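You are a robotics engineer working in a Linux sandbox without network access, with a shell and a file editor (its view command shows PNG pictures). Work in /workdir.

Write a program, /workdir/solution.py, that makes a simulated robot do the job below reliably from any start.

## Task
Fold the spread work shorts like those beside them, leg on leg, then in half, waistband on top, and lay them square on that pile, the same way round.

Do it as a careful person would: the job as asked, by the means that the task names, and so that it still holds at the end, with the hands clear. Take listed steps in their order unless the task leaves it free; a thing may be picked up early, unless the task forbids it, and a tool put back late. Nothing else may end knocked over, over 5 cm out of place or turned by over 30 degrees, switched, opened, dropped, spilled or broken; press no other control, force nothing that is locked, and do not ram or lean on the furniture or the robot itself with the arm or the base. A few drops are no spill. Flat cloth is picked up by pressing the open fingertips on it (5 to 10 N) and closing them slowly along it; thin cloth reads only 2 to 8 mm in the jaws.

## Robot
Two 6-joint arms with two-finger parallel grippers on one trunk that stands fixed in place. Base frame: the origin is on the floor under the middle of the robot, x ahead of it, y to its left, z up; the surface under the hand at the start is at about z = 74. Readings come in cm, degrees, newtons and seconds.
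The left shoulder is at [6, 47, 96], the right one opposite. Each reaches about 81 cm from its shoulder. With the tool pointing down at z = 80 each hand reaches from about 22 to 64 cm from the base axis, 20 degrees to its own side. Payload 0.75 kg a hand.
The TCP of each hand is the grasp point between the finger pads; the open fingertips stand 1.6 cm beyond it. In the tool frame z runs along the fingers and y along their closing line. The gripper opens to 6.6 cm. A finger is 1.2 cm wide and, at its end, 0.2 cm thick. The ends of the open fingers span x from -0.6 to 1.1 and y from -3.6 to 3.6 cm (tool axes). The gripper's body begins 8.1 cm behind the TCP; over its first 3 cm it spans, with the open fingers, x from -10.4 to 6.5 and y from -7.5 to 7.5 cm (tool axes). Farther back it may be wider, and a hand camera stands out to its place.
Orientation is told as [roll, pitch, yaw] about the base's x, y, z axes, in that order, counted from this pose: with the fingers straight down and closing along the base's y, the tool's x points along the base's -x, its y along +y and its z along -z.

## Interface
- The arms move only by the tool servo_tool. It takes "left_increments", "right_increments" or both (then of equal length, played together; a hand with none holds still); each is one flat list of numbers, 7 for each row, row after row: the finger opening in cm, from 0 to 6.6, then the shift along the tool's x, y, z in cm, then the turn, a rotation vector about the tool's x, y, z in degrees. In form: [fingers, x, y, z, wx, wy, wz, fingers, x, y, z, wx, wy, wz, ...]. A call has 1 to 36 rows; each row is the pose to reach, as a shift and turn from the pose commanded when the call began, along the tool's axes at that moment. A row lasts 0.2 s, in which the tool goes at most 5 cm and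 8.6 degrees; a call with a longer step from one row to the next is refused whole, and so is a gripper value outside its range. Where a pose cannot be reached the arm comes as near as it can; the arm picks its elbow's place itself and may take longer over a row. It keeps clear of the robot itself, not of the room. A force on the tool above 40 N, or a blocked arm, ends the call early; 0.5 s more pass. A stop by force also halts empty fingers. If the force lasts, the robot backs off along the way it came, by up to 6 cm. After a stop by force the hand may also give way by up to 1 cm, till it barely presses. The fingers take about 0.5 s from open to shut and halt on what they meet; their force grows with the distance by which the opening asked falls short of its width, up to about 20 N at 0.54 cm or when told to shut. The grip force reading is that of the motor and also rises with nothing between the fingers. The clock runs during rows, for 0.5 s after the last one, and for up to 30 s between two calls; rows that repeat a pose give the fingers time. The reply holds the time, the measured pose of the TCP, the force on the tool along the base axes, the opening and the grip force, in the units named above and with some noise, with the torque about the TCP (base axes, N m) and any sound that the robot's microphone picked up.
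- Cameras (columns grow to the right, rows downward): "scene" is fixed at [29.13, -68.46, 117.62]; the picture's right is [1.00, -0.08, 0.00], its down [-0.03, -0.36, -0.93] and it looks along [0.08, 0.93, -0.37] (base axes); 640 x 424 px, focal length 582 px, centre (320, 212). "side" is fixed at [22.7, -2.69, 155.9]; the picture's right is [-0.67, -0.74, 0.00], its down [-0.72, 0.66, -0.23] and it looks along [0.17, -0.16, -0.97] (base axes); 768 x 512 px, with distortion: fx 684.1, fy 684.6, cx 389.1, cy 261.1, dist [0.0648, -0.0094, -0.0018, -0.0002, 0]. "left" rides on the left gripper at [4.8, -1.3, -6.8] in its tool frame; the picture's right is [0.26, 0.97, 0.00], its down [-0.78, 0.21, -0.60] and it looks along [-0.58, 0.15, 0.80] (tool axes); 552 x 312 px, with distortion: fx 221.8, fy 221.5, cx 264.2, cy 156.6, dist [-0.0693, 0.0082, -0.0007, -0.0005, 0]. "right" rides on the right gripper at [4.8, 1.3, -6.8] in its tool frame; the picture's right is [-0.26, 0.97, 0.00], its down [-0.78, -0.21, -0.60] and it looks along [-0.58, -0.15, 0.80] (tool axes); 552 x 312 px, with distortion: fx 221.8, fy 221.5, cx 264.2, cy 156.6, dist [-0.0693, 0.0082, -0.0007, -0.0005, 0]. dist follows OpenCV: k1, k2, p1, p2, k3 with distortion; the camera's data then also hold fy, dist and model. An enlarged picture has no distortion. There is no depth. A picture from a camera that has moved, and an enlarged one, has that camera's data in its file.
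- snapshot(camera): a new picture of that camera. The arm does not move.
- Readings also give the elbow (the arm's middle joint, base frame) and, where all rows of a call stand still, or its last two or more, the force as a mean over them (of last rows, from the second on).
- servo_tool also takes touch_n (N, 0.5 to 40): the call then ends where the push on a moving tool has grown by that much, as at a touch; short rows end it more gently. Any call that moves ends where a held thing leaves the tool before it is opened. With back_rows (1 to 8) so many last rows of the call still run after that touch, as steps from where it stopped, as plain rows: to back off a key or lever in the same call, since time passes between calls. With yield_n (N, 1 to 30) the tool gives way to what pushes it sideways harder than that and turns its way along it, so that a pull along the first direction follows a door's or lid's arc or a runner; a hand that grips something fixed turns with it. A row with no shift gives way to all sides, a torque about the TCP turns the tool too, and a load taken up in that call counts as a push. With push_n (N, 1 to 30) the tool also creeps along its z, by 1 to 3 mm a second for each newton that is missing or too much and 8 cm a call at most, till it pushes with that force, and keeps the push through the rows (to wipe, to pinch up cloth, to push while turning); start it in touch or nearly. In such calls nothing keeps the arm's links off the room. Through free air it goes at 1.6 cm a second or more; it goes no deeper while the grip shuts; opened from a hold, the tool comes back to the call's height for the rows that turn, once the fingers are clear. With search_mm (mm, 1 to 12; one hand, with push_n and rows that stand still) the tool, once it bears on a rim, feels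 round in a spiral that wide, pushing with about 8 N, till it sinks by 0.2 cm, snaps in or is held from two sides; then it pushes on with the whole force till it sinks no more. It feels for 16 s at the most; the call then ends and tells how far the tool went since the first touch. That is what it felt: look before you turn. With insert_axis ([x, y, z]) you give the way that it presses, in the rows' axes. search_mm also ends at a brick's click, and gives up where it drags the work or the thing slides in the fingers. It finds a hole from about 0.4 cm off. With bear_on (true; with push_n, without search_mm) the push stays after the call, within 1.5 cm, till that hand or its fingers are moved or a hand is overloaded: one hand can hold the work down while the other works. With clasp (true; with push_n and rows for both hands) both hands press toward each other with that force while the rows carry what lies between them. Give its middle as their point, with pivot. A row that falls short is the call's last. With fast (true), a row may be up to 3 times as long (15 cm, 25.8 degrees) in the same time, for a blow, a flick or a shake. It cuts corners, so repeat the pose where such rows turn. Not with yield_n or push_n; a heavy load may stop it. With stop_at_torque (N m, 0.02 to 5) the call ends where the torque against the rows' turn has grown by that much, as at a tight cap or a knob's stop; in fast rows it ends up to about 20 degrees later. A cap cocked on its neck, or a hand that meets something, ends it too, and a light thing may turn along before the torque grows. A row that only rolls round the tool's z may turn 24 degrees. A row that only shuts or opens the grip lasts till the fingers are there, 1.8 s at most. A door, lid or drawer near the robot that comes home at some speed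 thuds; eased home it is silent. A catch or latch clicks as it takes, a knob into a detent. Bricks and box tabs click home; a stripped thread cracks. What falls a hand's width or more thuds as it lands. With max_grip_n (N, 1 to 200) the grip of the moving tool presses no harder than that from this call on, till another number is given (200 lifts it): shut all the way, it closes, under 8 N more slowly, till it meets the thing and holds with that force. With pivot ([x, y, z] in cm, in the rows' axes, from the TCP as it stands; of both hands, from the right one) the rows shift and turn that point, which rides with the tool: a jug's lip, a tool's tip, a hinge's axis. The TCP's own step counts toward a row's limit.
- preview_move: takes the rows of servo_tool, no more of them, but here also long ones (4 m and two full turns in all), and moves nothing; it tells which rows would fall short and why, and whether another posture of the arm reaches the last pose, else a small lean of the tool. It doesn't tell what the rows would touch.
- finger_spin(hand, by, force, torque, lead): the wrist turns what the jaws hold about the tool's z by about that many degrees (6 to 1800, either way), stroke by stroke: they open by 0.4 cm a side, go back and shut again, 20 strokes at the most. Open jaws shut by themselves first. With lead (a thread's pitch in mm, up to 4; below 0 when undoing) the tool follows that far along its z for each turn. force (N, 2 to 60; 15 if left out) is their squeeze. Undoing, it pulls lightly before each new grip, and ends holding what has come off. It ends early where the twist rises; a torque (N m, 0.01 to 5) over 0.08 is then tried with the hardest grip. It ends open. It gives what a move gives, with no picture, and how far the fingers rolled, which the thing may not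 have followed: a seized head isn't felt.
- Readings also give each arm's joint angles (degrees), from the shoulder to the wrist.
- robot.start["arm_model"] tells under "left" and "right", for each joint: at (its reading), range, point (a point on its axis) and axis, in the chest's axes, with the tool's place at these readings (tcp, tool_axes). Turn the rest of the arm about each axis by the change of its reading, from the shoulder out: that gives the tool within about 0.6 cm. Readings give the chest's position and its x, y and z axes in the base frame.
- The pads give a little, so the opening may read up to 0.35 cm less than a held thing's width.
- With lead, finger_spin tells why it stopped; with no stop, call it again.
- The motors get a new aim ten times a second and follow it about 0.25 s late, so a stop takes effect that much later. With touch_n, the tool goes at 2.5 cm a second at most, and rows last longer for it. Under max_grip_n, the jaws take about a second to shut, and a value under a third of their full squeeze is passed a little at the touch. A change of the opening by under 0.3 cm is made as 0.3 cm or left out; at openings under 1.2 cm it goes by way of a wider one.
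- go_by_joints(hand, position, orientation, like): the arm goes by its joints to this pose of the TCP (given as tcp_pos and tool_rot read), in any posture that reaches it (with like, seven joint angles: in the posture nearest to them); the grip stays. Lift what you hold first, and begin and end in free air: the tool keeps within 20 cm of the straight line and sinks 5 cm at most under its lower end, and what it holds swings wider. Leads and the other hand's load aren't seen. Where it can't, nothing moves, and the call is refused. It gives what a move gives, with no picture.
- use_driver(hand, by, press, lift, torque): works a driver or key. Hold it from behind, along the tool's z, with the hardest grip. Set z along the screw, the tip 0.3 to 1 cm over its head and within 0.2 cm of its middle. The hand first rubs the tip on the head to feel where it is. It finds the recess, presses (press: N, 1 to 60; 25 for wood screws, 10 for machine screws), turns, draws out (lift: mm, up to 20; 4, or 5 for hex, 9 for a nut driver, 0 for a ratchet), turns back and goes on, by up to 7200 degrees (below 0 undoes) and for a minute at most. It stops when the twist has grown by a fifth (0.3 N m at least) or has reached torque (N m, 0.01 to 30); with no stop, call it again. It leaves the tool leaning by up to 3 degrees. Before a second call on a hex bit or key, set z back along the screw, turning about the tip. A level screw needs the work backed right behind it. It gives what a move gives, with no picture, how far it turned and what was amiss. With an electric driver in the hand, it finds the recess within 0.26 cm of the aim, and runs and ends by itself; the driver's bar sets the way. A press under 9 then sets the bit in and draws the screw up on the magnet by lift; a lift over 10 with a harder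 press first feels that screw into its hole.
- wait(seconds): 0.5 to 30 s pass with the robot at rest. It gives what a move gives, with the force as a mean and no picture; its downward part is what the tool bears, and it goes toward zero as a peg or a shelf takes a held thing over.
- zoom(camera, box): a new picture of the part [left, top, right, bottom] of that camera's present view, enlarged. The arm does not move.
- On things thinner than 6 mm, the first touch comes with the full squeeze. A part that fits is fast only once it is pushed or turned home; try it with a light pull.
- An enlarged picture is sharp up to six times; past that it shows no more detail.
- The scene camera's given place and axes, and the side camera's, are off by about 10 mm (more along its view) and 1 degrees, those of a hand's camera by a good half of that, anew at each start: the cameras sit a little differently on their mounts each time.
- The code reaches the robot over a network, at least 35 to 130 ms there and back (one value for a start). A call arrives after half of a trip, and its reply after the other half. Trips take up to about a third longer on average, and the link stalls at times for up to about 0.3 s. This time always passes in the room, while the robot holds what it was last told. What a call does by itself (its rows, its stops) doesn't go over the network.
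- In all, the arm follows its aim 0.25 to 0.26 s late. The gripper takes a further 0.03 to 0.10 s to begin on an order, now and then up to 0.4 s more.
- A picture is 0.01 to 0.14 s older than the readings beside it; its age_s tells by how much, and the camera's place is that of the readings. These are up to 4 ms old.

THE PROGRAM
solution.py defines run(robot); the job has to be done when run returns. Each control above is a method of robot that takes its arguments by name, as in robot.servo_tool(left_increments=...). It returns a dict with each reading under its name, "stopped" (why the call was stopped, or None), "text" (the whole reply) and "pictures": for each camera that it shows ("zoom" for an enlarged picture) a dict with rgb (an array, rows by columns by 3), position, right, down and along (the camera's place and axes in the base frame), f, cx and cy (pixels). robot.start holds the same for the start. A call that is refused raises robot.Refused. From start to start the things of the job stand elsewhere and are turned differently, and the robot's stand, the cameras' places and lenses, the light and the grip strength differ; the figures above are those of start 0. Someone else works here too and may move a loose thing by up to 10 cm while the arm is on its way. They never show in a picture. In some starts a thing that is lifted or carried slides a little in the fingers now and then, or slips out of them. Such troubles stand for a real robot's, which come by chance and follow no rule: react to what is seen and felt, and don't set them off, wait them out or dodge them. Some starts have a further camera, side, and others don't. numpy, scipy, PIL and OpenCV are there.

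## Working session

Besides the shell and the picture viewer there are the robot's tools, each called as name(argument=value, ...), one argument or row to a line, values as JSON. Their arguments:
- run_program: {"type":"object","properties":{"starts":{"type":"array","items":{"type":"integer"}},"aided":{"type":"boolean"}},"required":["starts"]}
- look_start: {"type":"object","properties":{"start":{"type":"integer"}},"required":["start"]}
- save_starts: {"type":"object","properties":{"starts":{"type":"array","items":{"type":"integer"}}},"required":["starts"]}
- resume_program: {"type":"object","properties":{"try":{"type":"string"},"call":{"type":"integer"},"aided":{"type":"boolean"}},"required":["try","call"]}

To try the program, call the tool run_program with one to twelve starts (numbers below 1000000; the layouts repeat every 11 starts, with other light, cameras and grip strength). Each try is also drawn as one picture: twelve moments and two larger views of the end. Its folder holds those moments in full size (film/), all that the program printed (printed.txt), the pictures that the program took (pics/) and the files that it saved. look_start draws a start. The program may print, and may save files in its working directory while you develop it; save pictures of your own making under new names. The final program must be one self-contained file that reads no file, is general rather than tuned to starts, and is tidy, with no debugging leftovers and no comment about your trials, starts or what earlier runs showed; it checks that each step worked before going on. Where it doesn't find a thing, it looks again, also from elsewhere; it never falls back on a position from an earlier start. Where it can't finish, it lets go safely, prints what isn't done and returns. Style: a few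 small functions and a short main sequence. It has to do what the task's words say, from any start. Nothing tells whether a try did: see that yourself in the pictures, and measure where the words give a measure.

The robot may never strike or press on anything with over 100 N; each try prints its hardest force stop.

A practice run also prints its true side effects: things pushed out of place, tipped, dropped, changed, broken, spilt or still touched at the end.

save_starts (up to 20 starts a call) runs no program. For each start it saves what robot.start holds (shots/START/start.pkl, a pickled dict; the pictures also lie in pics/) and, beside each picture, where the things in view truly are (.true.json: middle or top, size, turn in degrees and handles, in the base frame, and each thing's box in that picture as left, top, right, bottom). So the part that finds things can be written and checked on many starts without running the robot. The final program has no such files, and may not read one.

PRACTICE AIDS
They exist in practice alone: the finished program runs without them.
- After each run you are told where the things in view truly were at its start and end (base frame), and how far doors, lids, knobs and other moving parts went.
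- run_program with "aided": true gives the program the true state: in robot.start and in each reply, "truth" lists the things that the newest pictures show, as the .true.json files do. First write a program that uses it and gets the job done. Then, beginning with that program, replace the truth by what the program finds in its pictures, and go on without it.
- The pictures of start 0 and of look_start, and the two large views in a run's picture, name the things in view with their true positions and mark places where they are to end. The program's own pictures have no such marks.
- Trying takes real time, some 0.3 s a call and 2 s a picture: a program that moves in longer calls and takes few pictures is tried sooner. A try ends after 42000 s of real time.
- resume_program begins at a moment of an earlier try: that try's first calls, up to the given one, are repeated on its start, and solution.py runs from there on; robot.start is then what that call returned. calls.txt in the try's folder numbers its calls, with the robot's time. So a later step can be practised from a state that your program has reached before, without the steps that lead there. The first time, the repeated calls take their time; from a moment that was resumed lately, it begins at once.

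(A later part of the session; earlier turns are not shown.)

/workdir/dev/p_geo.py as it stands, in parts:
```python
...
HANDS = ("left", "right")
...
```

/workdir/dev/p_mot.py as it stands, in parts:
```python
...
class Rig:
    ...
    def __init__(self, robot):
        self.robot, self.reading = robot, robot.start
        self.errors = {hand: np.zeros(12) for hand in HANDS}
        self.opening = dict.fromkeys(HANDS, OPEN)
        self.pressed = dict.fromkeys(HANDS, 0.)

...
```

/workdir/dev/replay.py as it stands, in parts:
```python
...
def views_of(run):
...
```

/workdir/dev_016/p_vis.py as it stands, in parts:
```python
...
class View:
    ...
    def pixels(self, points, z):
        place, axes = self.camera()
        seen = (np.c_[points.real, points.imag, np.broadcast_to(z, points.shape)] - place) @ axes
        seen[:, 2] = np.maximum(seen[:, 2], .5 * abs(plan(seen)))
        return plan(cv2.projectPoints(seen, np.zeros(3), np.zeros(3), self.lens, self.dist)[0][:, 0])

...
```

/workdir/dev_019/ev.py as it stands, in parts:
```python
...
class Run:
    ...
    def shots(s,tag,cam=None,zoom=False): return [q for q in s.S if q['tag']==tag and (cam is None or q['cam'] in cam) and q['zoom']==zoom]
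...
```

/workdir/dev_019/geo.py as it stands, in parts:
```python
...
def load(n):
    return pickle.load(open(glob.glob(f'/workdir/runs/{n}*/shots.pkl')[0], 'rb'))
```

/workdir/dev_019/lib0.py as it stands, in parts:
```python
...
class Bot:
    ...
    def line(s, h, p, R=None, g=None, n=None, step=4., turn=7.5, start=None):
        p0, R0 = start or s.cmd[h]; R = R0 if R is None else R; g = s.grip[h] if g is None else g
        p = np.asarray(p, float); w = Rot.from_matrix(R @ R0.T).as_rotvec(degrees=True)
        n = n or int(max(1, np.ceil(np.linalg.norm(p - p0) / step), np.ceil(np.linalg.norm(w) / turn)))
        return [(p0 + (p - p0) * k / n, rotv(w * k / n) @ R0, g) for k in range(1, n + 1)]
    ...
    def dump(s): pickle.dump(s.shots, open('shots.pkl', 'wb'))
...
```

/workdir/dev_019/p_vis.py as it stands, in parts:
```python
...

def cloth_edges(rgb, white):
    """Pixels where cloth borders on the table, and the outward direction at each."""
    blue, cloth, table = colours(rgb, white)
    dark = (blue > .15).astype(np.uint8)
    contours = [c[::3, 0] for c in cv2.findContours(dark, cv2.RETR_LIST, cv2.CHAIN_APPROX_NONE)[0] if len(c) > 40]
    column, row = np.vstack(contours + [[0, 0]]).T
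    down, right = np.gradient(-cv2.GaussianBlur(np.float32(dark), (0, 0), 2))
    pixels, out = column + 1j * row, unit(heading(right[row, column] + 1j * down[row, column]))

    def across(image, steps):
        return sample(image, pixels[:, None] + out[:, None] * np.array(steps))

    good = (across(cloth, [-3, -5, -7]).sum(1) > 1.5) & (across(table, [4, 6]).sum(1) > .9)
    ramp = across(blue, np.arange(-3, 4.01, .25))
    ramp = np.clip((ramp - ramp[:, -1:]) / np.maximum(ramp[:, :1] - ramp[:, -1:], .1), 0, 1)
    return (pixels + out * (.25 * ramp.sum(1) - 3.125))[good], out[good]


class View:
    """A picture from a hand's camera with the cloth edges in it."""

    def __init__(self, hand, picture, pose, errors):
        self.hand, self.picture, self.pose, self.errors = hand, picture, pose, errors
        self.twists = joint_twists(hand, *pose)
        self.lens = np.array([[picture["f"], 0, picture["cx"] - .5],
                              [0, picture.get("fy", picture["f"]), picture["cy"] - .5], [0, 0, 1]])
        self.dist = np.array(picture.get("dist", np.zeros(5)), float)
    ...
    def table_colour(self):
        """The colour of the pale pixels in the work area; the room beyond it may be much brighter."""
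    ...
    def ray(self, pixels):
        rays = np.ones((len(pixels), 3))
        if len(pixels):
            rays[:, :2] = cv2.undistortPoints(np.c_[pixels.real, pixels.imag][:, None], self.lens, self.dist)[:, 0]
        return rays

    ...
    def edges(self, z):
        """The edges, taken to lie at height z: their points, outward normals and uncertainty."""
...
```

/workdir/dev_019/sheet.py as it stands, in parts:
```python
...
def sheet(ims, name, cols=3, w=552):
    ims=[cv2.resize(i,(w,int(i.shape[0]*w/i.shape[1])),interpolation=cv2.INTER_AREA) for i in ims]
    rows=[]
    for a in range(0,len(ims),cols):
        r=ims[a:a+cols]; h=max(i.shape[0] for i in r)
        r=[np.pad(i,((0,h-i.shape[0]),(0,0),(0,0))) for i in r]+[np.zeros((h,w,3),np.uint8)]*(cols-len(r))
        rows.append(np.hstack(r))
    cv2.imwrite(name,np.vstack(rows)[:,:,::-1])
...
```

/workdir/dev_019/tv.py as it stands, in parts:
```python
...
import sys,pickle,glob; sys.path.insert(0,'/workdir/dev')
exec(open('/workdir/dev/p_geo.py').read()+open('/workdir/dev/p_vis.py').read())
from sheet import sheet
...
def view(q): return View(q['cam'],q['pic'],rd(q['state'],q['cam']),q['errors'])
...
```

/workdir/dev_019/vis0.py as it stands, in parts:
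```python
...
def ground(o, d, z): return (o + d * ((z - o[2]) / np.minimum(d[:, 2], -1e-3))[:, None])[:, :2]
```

View /workdir/view/s.png

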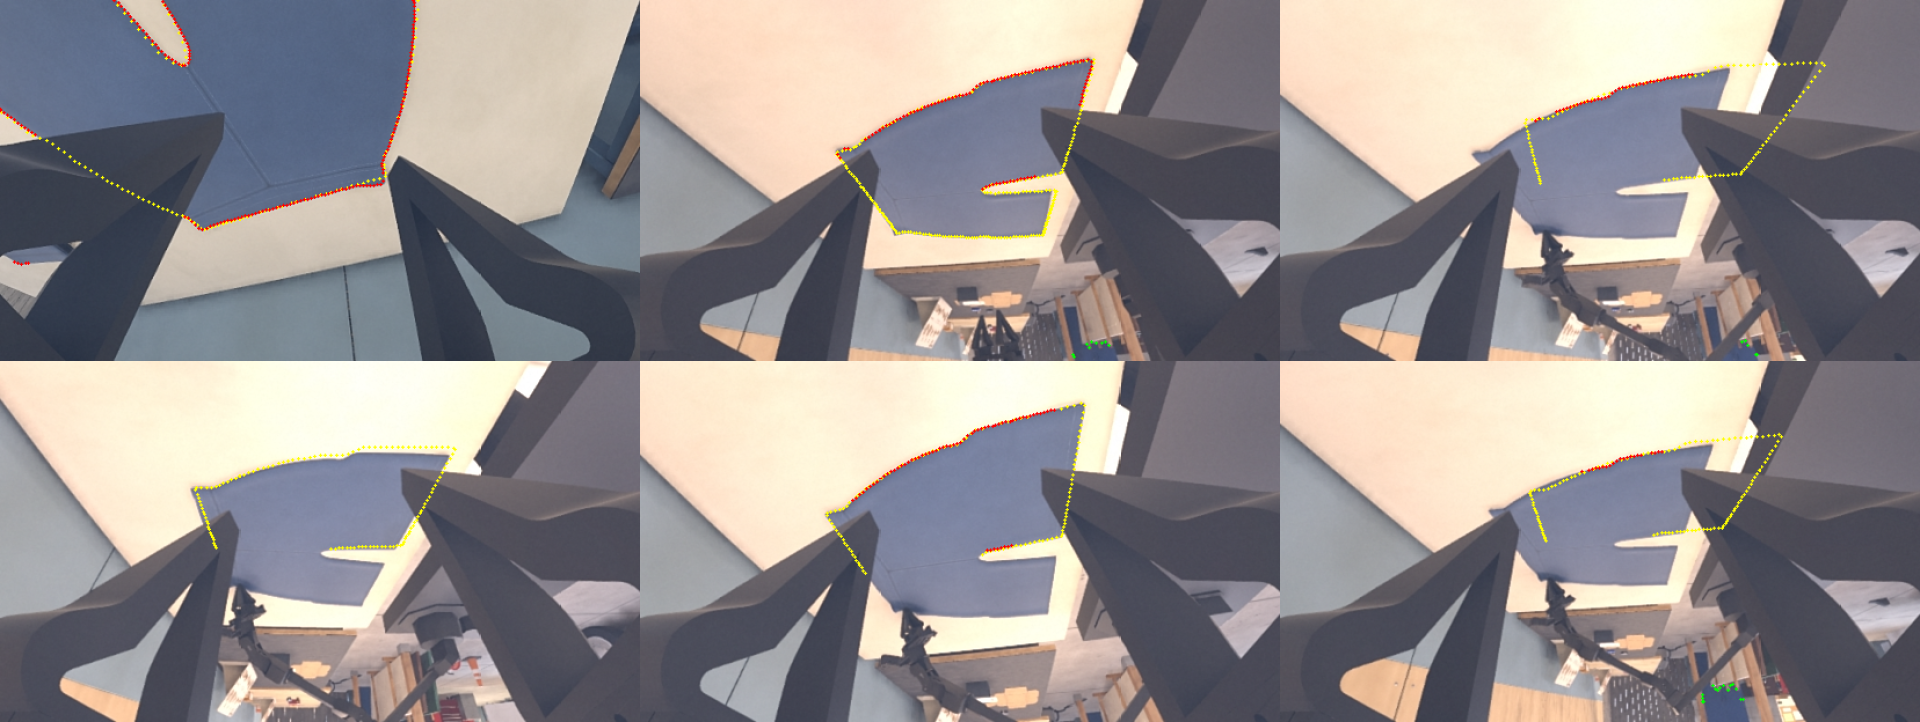

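```bash
cd /workdir && cat > dev/col1.py <<'E'
exec(open('/workdir/dev/replay.py').read())
from multiprocessing import Pool
def one(n):
    try:
        if os.path.exists(f'/workdir/runs/{n}/shots.pkl'): V=[view(q) for q in load(n) if q['cam'] in HANDS and not q['zoom']]
        else: V=views_of(n)[0]
    except Exception as e: print(n,e); return []
    return [(n,i,v.hand,v.picture,v.pose,v.errors) for i,v in enumerate(V)]
if __name__=='__main__':
    names=[os.path.basename(d) for p in('016','017','019','021','023','024') for d in sorted(glob.glob(f'/workdir/runs/{p}_start*'))]
    A=[x for r in Pool(os.cpu_count()).map(one,names) for x in r]; print(len(A),os.cpu_count()); pickle.dump(A,open('/tmp/views.pkl','wb'))
E
time python3 dev/col1.py; cat > dev/col2.py <<'E'
exec(open('/workdir/dev/replay.py').read())
A=pickle.load(open('/tmp/views.pkl','rb')); R=[]
for n,i,h,p,pose,e in A:
    v=View(h,p,pose,e); w=v.table_colour(); rgb=cv2.GaussianBlur(np.float32(p['rgb']),(0,0),.8)
    row,col=np.mgrid[:312:4,:552:4].reshape(2,-1); pl=v.ground(v.ray(col+1j*row),74.); c=rgb[row,col]/w
    ins=(abs(pl.real-46)<24)&(abs(pl.imag+7)<63); r,g,b=c.T; cl=ins&(b-r>.17)&(b-g>.13*(b+.15))
    fing=(row>270)&((col<60)|(col>490))&(r<.6)
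    if cl.sum()>100: R.append((n,i,h,w,np.median(c[cl],0),np.percentile((b-r)[cl],[10,50]),np.percentile((b-r)[fing],95) if fing.sum() else 0,np.median(c[fing],0) if fing.sum() else np.zeros(3)))
np.set_printoptions(precision=3)
R.sort(key=lambda x:x[5][1]); seen={}
for x in R[:160]:
    seen[x[0],x[2]]=seen.get((x[0],x[2]),0)+1
    if seen[x[0],x[2]]<3: print(*x[:6],round(float(x[6]),2),x[7])
print(np.percentile([x[5][1] for x in R],[0,1,5,25,50,75,95,100]), np.percentile([x[6] for x in R],[0,5,50,95,99,100]))
print('ratio',np.percentile([(x[4][2]-x[4][0])/x[4][2] for x in R],[0,1,5,25,50,75,95,100]),'finger',np.percentile([(x[7][2]-x[7][0])/max(x[7][2],.01) for x in R],[0,5,50,95,99,100]))
print('b-g',np.percentile([(x[4][2]-x[4][1])/(x[4][2]+.15) for x in R],[0,1,5,25,50,75,95,100]))
E
time python3 dev/col2.py
```

```text
1964 2
024_start3011 25 right [219.  207.  182.5] [0.27  0.326 0.454] [0.178 0.192] 0.19 [0.204 0.259 0.38 ]
019_start206 25 right [196. 192. 182.] [0.243 0.304 0.427] [0.18  0.193] 0.21 [0.242 0.306 0.438]
019_start206 26 right [184. 180. 171.] [0.24  0.3   0.422] [0.18  0.193] 0.21 [0.238 0.305 0.433]
024_start3005 15 right [255. 253. 227.] [0.513 0.542 0.725] [0.181 0.209] 0.1 [0.308 0.306 0.393]
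019_start201 25 right [189. 190. 184.] [0.352 0.45  0.626] [0.174 0.216] 0.25 [0.263 0.328 0.442]
024_start3004 25 left [253. 252. 241.] [0.409 0.486 0.627] [0.2   0.218] 0.17 [0.221 0.26  0.338]
024_start3004 28 right [253. 243. 221.] [0.274 0.34  0.495] [0.209 0.224] 0.13 [0.225 0.256 0.344]
024_start3004 19 right [254. 240. 217.] [0.368 0.444 0.599] [0.199 0.224] 0.14 [0.219 0.252 0.339]
024_start3005 17 right [255. 241. 214.] [0.509 0.555 0.74 ] [0.196 0.227] 0.12 [0.286 0.302 0.391]
024_start3004 0 left [253. 253. 241.] [0.47  0.554 0.705] [0.211 0.229] 0.13 [0.212 0.254 0.334]
019_start208 6 left [255. 255. 241.] [0.466 0.535 0.702] [0.198 0.229] 0.15 [0.27  0.298 0.387]
023_start233 6 left [254. 254. 234.] [0.472 0.541 0.709] [0.204 0.231] 0.16 [0.193 0.237 0.34 ]
023_start235 23 left [213. 199. 178.] [0.328 0.414 0.584] [0.175 0.235] 0.2 [0.25  0.31  0.438]
023_start227 6 left [255. 254. 239.] [0.474 0.544 0.715] [0.207 0.236] 0.11 [0.356 0.365 0.443]
023_start233 21 left [253. 246. 223.] [0.448 0.523 0.694] [0.196 0.239] 0.15 [0.213 0.254 0.35 ]
023_start228 10 left [255. 249. 233.] [0.495 0.559 0.734] [0.207 0.239] 0.15 [0.231 0.266 0.357]
021_start223 24 right [236. 228. 209.] [0.406 0.483 0.644] [0.212 0.24 ] 0.14 [0.231 0.271 0.369]
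019_start203 24 left [214. 202. 189.] [0.416 0.502 0.666] [0.201 0.243] 0.16 [0.238 0.274 0.358]
023_start225 25 left [181. 171. 151.] [0.342 0.424 0.604] [0.176 0.246] 0.23 [0.203 0.273 0.426]
023_start230 23 left [255. 255. 254.] [0.471 0.564 0.719] [0.196 0.246] 0.11 [0.348 0.383 0.438]
024_start3003 24 left [239. 213. 193.] [0.417 0.499 0.668] [0.218 0.247] 0.13 [0.26  0.291 0.371]
024_start3003 10 left [235. 209. 188.] [0.499 0.575 0.747] [0.221 0.247] 0.13 [0.248 0.274 0.351]
017_start18 27 right [251. 243. 222.] [0.388 0.477 0.657] [0.195 0.247] 0.17 [0.289 0.326 0.423]
017_start18 24 left [202. 188. 162.] [0.413 0.498 0.663] [0.206 0.248] 0.14 [0.239 0.272 0.359]
023_start230 21 left [253. 252. 243.] [0.461 0.549 0.713] [0.22  0.249] 0.13 [0.307 0.341 0.42 ]
016_start5 26 left [247. 232. 202.] [0.403 0.489 0.661] [0.213 0.25 ] 0.16 [0.173 0.222 0.326]
019_start201 26 right [192. 193. 187.] [0.366 0.47  0.661] [0.174 0.25 ] 0.24 [0.269 0.33  0.444]
017_start11 24 left [215. 206. 195.] [0.421 0.508 0.682] [0.215 0.251] 0.16 [0.218 0.27  0.373]
017_start18 21 left [229. 214. 183.] [0.427 0.512 0.685] [0.208 0.252] 0.13 [0.241 0.272 0.354]
021_start217 6 left [254. 239. 214.] [0.448 0.517 0.698] [0.215 0.253] 0.19 [0.241 0.265 0.354]
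023_start227 26 left [227. 214. 197.] [0.398 0.488 0.662] [0.205 0.253] 0.13 [0.363 0.387 0.462]
023_start231 26 left [192. 192. 182.] [0.404 0.49  0.669] [0.215 0.253] 0.17 [0.269 0.313 0.408]
023_start232 23 left [212. 205. 188.] [0.424 0.509 0.686] [0.207 0.253] 0.12 [0.269 0.296 0.365]
016_start29 23 left [214. 205. 191.] [0.434 0.522 0.697] [0.197 0.254] 0.16 [0.268 0.305 0.399]
021_start221 21 left [233. 220. 196.] [0.432 0.518 0.692] [0.208 0.254] 0.16 [0.183 0.235 0.342]
023_start225 24 left [182. 172. 152.] [0.326 0.415 0.592] [0.174 0.255] 0.23 [0.205 0.273 0.423]
023_start226 23 left [226. 217. 195.] [0.447 0.531 0.706] [0.205 0.255] 0.17 [0.215 0.263 0.377]
021_start217 10 left [250. 226. 202.] [0.507 0.585 0.765] [0.228 0.255] 0.16 [0.239 0.27  0.361]
017_start16 24 left [210. 195. 180.] [0.43  0.517 0.696] [0.224 0.256] 0.14 [0.303 0.347 0.431]
019_start203 21 left [244. 230. 213.] [0.441 0.526 0.701] [0.215 0.256] 0.16 [0.243 0.272 0.355]
016_start5 24 left [245. 231. 201.] [0.378 0.457 0.628] [0.225 0.256] 0.15 [0.194 0.233 0.325]
023_start228 24 left [244. 230. 216.] [0.415 0.502 0.686] [0.221 0.257] 0.16 [0.228 0.276 0.372]
023_start232 26 left [192. 185. 171.] [0.391 0.485 0.664] [0.218 0.258] 0.11 [0.279 0.308 0.376]
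019_start208 21 left [254. 242. 220.] [0.424 0.508 0.69 ] [0.202 0.258] 0.16 [0.254 0.292 0.39 ]
016_start29 25 left [226. 217. 203.] [0.406 0.496 0.677] [0.21  0.258] 0.18 [0.275 0.315 0.412]
016_start8 18 right [176. 174. 166.] [0.413 0.505 0.683] [0.216 0.259] 0.17 [0.264 0.315 0.42 ]
017_start14 27 right [230. 219. 208.] [0.374 0.474 0.636] [0.199 0.259] 0.15 [0.341 0.379 0.466]
024_start3008 24 left [204. 201. 193.] [0.41  0.502 0.674] [0.218 0.259] 0.17 [0.249 0.283 0.368]
021_start214 25 left [194. 181. 166.] [0.408 0.496 0.682] [0.206 0.26 ] 0.18 [0.22  0.262 0.351]
019_start204 23 left [194. 201. 203.] [0.407 0.504 0.68 ] [0.188 0.26 ] 0.16 [0.281 0.321 0.4  ]
019_start200 21 left [173. 176. 167.] [0.418 0.51  0.685] [0.205 0.26 ] 0.14 [0.227 0.265 0.353]
017_start11 10 left [209. 200. 186.] [0.5   0.584 0.764] [0.237 0.26 ] 0.16 [0.21  0.259 0.363]
023_start227 13 right [229. 221. 203.] [0.44  0.53  0.706] [0.226 0.26 ] 0.12 [0.33  0.361 0.44 ]
019_start205 24 left [215. 211. 195.] [0.411 0.499 0.674] [0.219 0.261] 0.16 [0.218 0.273 0.38 ]
016_start9 23 left [190. 179. 160.] [0.387 0.477 0.654] [0.181 0.261] 0.19 [0.298 0.351 0.465]
023_start232 13 right [232. 207. 186.] [0.446 0.533 0.711] [0.225 0.261] 0.11 [0.29  0.31  0.378]
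016_start7 15 right [198. 188. 174.] [0.406 0.499 0.674] [0.222 0.261] 0.12 [0.181 0.213 0.283]
024_start3008 21 left [207. 204. 194.] [0.437 0.526 0.704] [0.217 0.262] 0.15 [0.239 0.271 0.355]
021_start212 25 left [205. 197. 183.] [0.417 0.507 0.693] [0.231 0.262] 0.15 [0.273 0.316 0.412]
017_start12 21 left [210. 203. 187.] [0.419 0.511 0.697] [0.212 0.262] 0.16 [0.24  0.277 0.365]
016_start7 14 right [223. 213. 196.] [0.437 0.524 0.699] [0.226 0.262] 0.12 [0.182 0.214 0.287]
023_start232 22 right [212. 189. 169.] [0.443 0.528 0.702] [0.223 0.262] 0.13 [0.243 0.275 0.36 ]
016_start29 13 right [212. 195. 180.] [0.468 0.555 0.733] [0.223 0.262] 0.16 [0.243 0.279 0.372]
021_start223 23 left [225. 219. 197.] [0.442 0.532 0.711] [0.209 0.262] 0.15 [0.212 0.255 0.355]
017_start16 14 right [220. 215. 206.] [0.476 0.564 0.743] [0.228 0.263] 0.14 [0.292 0.335 0.42 ]
023_start231 10 left [184. 183. 171.] [0.485 0.572 0.758] [0.178 0.263] 0.19 [0.259 0.298 0.397]
023_start233 13 right [254. 243. 218.] [0.488 0.573 0.757] [0.23  0.263] 0.17 [0.218 0.262 0.367]
019_start204 22 right [186. 201. 212.] [0.412 0.507 0.682] [0.202 0.263] 0.15 [0.272 0.321 0.406]
024_start3012 6 left [223. 216. 193.] [0.434 0.525 0.709] [0.222 0.263] 0.21 [0.229 0.265 0.357]
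023_start227 14 right [230. 221. 203.] [0.443 0.536 0.711] [0.231 0.263] 0.12 [0.331 0.362 0.441]
017_start11 13 right [215. 214. 204.] [0.465 0.558 0.732] [0.229 0.263] 0.16 [0.248 0.294 0.389]
017_start16 21 left [204. 188. 172.] [0.442 0.532 0.717] [0.207 0.264] 0.15 [0.305 0.348 0.435]
016_start8 10 left [200. 192. 178.] [0.476 0.561 0.738] [0.176 0.264] 0.18 [0.248 0.289 0.383]
023_start226 26 left [232. 222. 200.] [0.425 0.52  0.705] [0.231 0.264] 0.18 [0.227 0.278 0.397]
017_start8 10 left [200. 192. 178.] [0.478 0.563 0.742] [0.175 0.264] 0.18 [0.247 0.29  0.382]
016_start29 15 right [217. 199. 185.] [0.453 0.545 0.724] [0.218 0.264] 0.16 [0.246 0.284 0.373]
016_start0 18 right [197. 195. 191.] [0.418 0.513 0.688] [0.222 0.264] 0.16 [0.263 0.307 0.403]
016_start4 23 left [235. 223. 198.] [0.425 0.513 0.702] [0.181 0.265] 0.2 [0.227 0.284 0.417]
019_start205 21 left [206. 202. 185.] [0.42  0.509 0.688] [0.209 0.265] 0.16 [0.216 0.266 0.369]
023_start233 16 right [246. 235. 211.] [0.472 0.559 0.744] [0.222 0.265] 0.16 [0.214 0.258 0.36 ]
019_start200 24 left [180. 183. 174.] [0.404 0.498 0.676] [0.212 0.265] 0.15 [0.236 0.277 0.37 ]
021_start215 21 left [231. 226. 199.] [0.431 0.516 0.699] [0.201 0.265] 0.18 [0.188 0.24  0.358]
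021_start221 24 left [217. 205. 183.] [0.402 0.496 0.676] [0.22  0.265] 0.18 [0.181 0.238 0.353]
024_start3009 22 left [159. 153. 145.] [0.367 0.46  0.641] [0.176 0.265] 0.19 [0.279 0.331 0.445]
021_start220 19 right [193. 181. 166.] [0.337 0.442 0.622] [0.184 0.265] 0.21 [0.297 0.351 0.461]
021_start213 21 left [236. 228. 215.] [0.434 0.522 0.703] [0.212 0.265] 0.14 [0.238 0.276 0.364]
017_start11 18 right [243. 242. 230.] [0.456 0.548 0.723] [0.232 0.265] 0.16 [0.254 0.297 0.394]
017_start14 24 left [154. 154. 150.] [0.402 0.496 0.673] [0.226 0.266] 0.17 [0.301 0.342 0.434]
017_start16 13 right [200. 196. 187.] [0.471 0.558 0.74 ] [0.226 0.266] 0.14 [0.289 0.332 0.418]
024_start3007 21 left [217. 207. 190.] [0.423 0.513 0.695] [0.219 0.266] 0.16 [0.241 0.285 0.382]
019_start211 21 left [228. 231. 223.] [0.427 0.519 0.7  ] [0.209 0.266] 0.17 [0.239 0.295 0.403]
019_start204 24 left [197. 204. 207.] [0.368 0.464 0.632] [0.198 0.266] 0.15 [0.277 0.324 0.411]
019_start210 21 left [185. 185. 175.] [0.422 0.517 0.702] [0.215 0.266] 0.15 [0.32  0.35  0.429]
016_start3 6 left [211. 208. 195.] [0.431 0.518 0.694] [0.238 0.267] 0.19 [0.238 0.268 0.344]
023_start224 23 left [203. 189. 177.] [0.421 0.515 0.7  ] [0.209 0.268] 0.17 [0.21  0.265 0.373]
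[0.192 0.242 0.263 0.281 0.294 0.306 0.321 0.366] [0.104 0.137 0.177 0.234 0.259 0.315]
ratio [0.292 0.339 0.373 0.396 0.414 0.433 0.468 0.507] finger [0.18  0.271 0.377 0.458 0.492 0.523]
b-g [0.158 0.196 0.206 0.218 0.227 0.236 0.249 0.272]
real	0m19.073s
user	0m26.420s
sys	0m7.687s

real	0m21.968s
user	0m19.260s
sys	0m3.316s
```

```bash
cd /workdir && cat > dev/col3.py <<'E'
exec(open('/workdir/dev/replay.py').read())
A=pickle.load(open('/tmp/views.pkl','rb'))
H={k:np.zeros((100,100)) for k in('cloth','finger','outside','cloth2','finger2','outside2')}
masks={h:np.mean([cv2.cvtColor(x[3]['rgb'],cv2.COLOR_RGB2GRAY)<.62*np.percentile(x[3]['rgb'][...,0],85) for x in A if x[2]==h and x[1]<12],0)>.985 for h in HANDS}
wide={h:np.mean([cv2.cvtColor(x[3]['rgb'],cv2.COLOR_RGB2GRAY)<.5*np.percentile(x[3]['rgb'][...,0],85) for x in A if x[2]==h and x[1]<12],0)>.6 for h in HANDS}
for n,i,h,p,pose,e in A:
    v=View(h,p,pose,e); w=v.table_colour(); rgb=cv2.GaussianBlur(np.float32(p['rgb']),(0,0),.8)/w
    row,col=np.mgrid[:312:3,:552:3].reshape(2,-1); pl=v.ground(v.ray(col+1j*row),74.); r,g,b=rgb[row,col].T
    free=~wide[h][row,col]; ins=(abs(pl.real-46)<24)&(abs(pl.imag+7)<63)
    for k,m in (('cloth',free&ins&(r<.62)),('finger',masks[h][row,col]),('outside',free&(pl.real>97)&(pl.real<130)&(abs(pl.imag)<70))):
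        m2=m&(b-g>.17*(b+.15))
        H[k]+=np.histogram2d((b-r)[m],b[m],100,[[0,.5],[0,1]])[0]; H[k+'2']+=np.histogram2d((b-r)[m2],b[m2],100,[[0,.5],[0,1]])[0]
ims=[]
for k,h in H.items():
    im=cv2.resize(cv2.applyColorMap(np.uint8(np.log1p(h[::-1])/np.log1p(1e5)*255),cv2.COLORMAP_TURBO)[...,::-1],(500,500),interpolation=0).copy()
    for t in range(1,10): cv2.line(im,(50*t,0),(50*t,500),(255,255,255)); cv2.putText(im,f'{t/10}',(50*t+2,495),0,.4,(255,255,255)); cv2.line(im,(0,500-50*t),(500,500-50*t),(255,255,255)); cv2.putText(im,f'{t/20}',(2,498-50*t),0,.4,(255,255,255))
    cv2.putText(im,k,(60,20),0,.7,(255,255,255),2); ims.append(im)
sheet(ims,'/workdir/view/s.png',3,500)
E
time python3 dev/col3.py
```

```text
real	0m33.311s
user	0m28.980s
sys	0m5.370s
```

View /workdir/view/s.png

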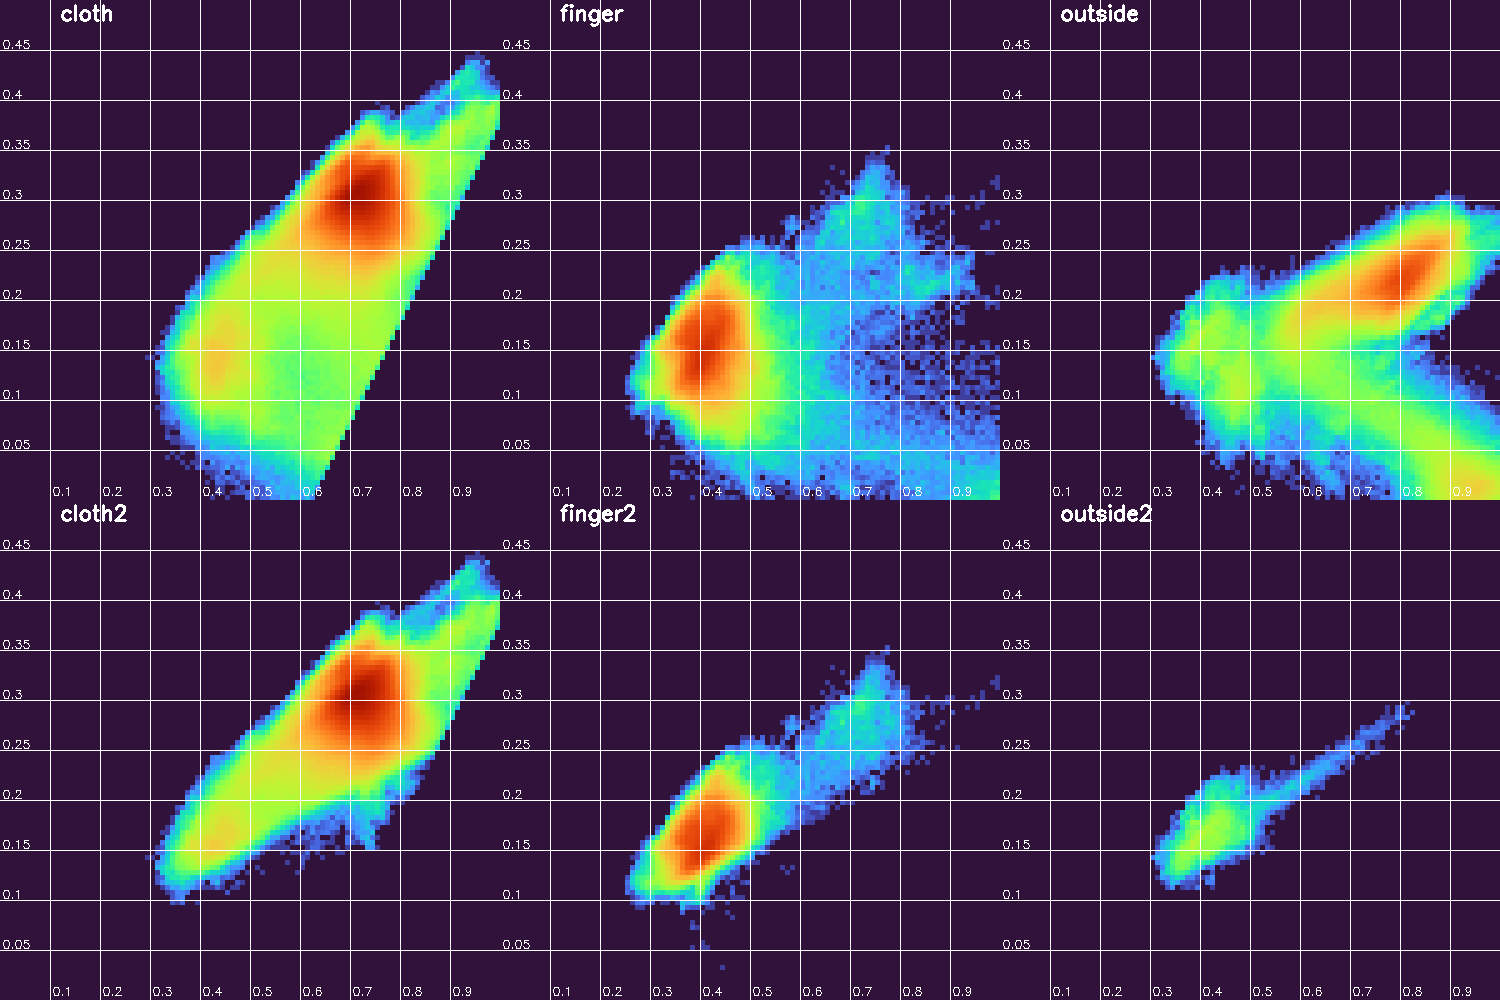

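```bash
cd /workdir && cat > dev/col4.py <<'E'
exec(open('/workdir/dev/replay.py').read())
from multiprocessing import Pool
A=pickle.load(open('/tmp/views.pkl','rb'))
old_edges=cloth_edges
def make(k,lo):
    def colours(rgb, white):
        r, g, b = cv2.split(cv2.GaussianBlur(np.float32(rgb / white), (0, 0), .8))
        cloth = ((b - r > np.interp(b, [.52, .64], [.25, lo])) & (b - g > k * (b + .15))).astype(np.uint8)
        return b - r, cv2.morphologyEx(cloth, cv2.MORPH_OPEN, np.ones((3, 3))), (b - r < .11) & (r > .55)
    src=open('/workdir/dev/p_vis.py').read(); src=src[src.index('def cloth_edges'):src.index('class View')].replace('(blue > .15)','(blue > np.median(np.r_[blue[cloth > 0], .3]) / 2)')
    g=dict(globals()); g['colours']=colours; exec(src,g); return g['cloth_edges']
RULES={'old':old_edges,'k17':make(.17,.13),'k15':make(.15,.12),'k13':make(.13,.12)}
def work(p): return (abs(p.real-52)<38)&(abs(p.imag+7)<80)
def one(j):
    global cloth_edges
    n,i,h,p,pose,e=A[j]; out={}; ref=None
    for gain in (1,1.2,1.4,.6):
        if gain!=1 and j%4: continue
        q=dict(p,rgb=np.uint8(np.clip(p['rgb']*float(gain),0,255)))
        for name,f in RULES.items():
            cloth_edges=f; pts,_,d=View(h,q,pose,e).edges(74.5); pts=pts[(d<.8)&work(pts)]
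            if name=='old' and gain==1: ref=cKDTree(np.c_[np.r_[pts.real,999],np.r_[pts.imag,999]]); n0=len(pts)
            dist=ref.query(np.c_[pts.real,pts.imag])[0]; out[gain,name]=(n0,(dist<1).sum(),(dist>=1).sum(),np.median(np.r_[dist,0]))
    return out
if __name__=='__main__':
    R=Pool(2).map(one,range(len(A)),20); pickle.dump(R,open('/tmp/col4.pkl','wb'))
    for key in R[0]:
        X=np.array([r[key] for r in R if key in r and r[key][0]>40]); print(key,'kept%',np.percentile(100*X[:,1]/X[:,0],[0,1,5,25,50]),'new',np.percentile(X[:,2],[50,90,99,100]),'shift mm',np.percentile(X[:,3]*10,[50,99]))
E
time python3 dev/col4.py
```

```text
(1, 'old') kept% [100. 100. 100. 100. 100.] new [0. 0. 0. 0.] shift mm [0. 0.]
(1, 'k17') kept% [100. 100. 100. 100. 100.] new [0. 0. 0. 0.] shift mm [0. 0.]
(1, 'k15') kept% [100. 100. 100. 100. 100.] new [0. 0. 0. 0.] shift mm [0. 0.]
(1, 'k13') kept% [100. 100. 100. 100. 100.] new [0. 0. 0. 0.] shift mm [0. 0.]
(1.2, 'old') kept% [ 0.   0.   3.5 88.3 99.1] new [ 0.   3.  10.2 43. ] shift mm [1.  3.8]
(1.2, 'k17') kept% [ 0.   0.   3.5 88.3 99.1] new [ 0.   3.  10.2 43. ] shift mm [1.  3.8]
(1.2, 'k15') kept% [ 0.   0.   3.5 88.3 99.1] new [ 0.   3.  10.2 43. ] shift mm [1.  3.8]
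(1.2, 'k13') kept% [ 0.   0.   3.5 88.3 99.1] new [ 0.   3.  10.2 43. ] shift mm [1.  3.8]
(1.4, 'old') kept% [ 0.   0.   0.  38.  81.3] new [ 0.   5.  25.4 56. ] shift mm [1.7 4.4]
(1.4, 'k17') kept% [ 0.   0.   0.  38.  81.3] new [ 0.   5.  25.4 56. ] shift mm [1.7 4.4]
(1.4, 'k15') kept% [ 0.   0.   0.  38.  81.3] new [ 0.   5.  25.4 56. ] shift mm [1.7 4.4]
(1.4, 'k13') kept% [ 0.   0.   0.  38.  81.3] new [ 0.   5.  25.4 56. ] shift mm [1.7 4.4]
(0.6, 'old') kept% [ 89.2  93.   95.8  98.8 100. ] new [ 0.  5. 12. 15.] shift mm [0.1 3.8]
(0.6, 'k17') kept% [ 89.2  93.   95.8  98.8 100. ] new [ 0.  5. 12. 15.] shift mm [0.1 3.8]
(0.6, 'k15') kept% [ 89.2  93.   95.8  98.8 100. ] new [ 0.  5. 12. 15.] shift mm [0.1 3.8]
(0.6, 'k13') kept% [ 89.2  93.   95.8  98.8 100. ] new [ 0.  5. 12. 15.] shift mm [0.1 3.8]
real	0m49.034s
user	1m27.661s
sys	0m7.668s
```

```bash
cd /workdir && sed -i 's/            cloth_edges=f; pts/            View.__init__.__globals__["cloth_edges"]=f; pts/; /^    global cloth_edges/d' dev/col4.py && time python3 dev/col4.py
```

```text
(1, 'old') kept% [100. 100. 100. 100. 100.] new [0. 0. 0. 0.] shift mm [0. 0.]
(1, 'k17') kept% [ 66.7  95.2  97.8 100.  100.7] new [  5.  27.  68. 175.] shift mm [1.7 4.5]
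(1, 'k15') kept% [ 68.3  94.8  97.8 100.  100.7] new [  7.  34.  80. 184.] shift mm [1.7 4.8]
(1, 'k13') kept% [ 71.4  94.3  97.7 100.  100.7] new [  8.  40.  88. 183.] shift mm [1.8 4.9]
(1.2, 'old') kept% [ 0.   0.   3.5 88.3 99.1] new [ 0.   3.  10.2 43. ] shift mm [1.  3.8]
(1.2, 'k17') kept% [  0.    7.8  59.7  98.8 100. ] new [ 4.  20.  48.3 89. ] shift mm [1.7 4.8]
(1.2, 'k15') kept% [ 22.1  66.   90.1  99.2 100.4] new [ 6. 29. 61. 92.] shift mm [1.8 4.9]
(1.2, 'k13') kept% [ 63.5  78.   95.4  99.5 100.6] new [  7.5  36.   77.3 124. ] shift mm [1.9 5.1]
(1.4, 'old') kept% [ 0.   0.   0.  38.  81.3] new [ 0.   5.  25.4 56. ] shift mm [1.7 4.4]
(1.4, 'k17') kept% [ 0.   0.   0.  56.3 95.4] new [ 1.  15.  38.4 55. ] shift mm [1.8 5.4]
(1.4, 'k15') kept% [ 0.   5.7 39.4 90.4 99.4] new [ 3.  22.  50.6 87. ] shift mm [2.  6.1]
(1.4, 'k13') kept% [  0.   48.6  77.7  98.7 100. ] new [  7.   30.1  80.1 131. ] shift mm [2.1 6.5]
(0.6, 'old') kept% [ 89.2  93.   95.8  98.8 100. ] new [ 0.  5. 12. 15.] shift mm [0.1 3.8]
(0.6, 'k17') kept% [ 82.5  93.6  97.5  99.6 100.6] new [  5.   26.   69.7 135. ] shift mm [1.7 4.7]
(0.6, 'k15') kept% [ 81.   92.7  97.3  99.7 100.6] new [  7.  35.  79. 135.] shift mm [1.7 4.7]
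(0.6, 'k13') kept% [ 76.2  92.6  97.3 100.  100.7] new [  8.   41.1  84.7 132. ] shift mm [1.8 5.4]
real	0m56.926s
user	1m44.010s
sys	0m7.031s
```

```bash
cd /workdir && cat > dev/col5.py <<'E'
exec(open('/workdir/dev/col4.py').read().split("if __name__")[0])
R=pickle.load(open('/tmp/col4.pkl','rb')); name=sys.argv[1]
order=sorted(range(len(R)),key=lambda j:-R[j][1,name][2]); ims=[]; G=View.__init__.__globals__
for j in order[:int(sys.argv[2])*16:int(sys.argv[2])]:
    n,i,h,p,pose,e=A[j]; im=p['rgb'].copy()
    for f,c in ((RULES[name],(0,255,0)),(old_edges,(255,0,0))):
        G['cloth_edges']=f; v=View(h,p,pose,e); pts,_,d=v.edges(74.5); pts=pts[(d<.8)&work(pts)]
        for q in (v.pixels(pts,74.5) if len(pts) else []): cv2.circle(im,(int(q.real),int(q.imag)),2,c,-1)
    cv2.putText(im,f'{n} {i} {R[j][1,name][2]}',(4,14),0,.5,(255,0,0),1); ims.append(im)
sheet(ims,'/workdir/view/s.png',4,480)
E
python3 dev/col5.py k13 2
```

```text
(no output)
```

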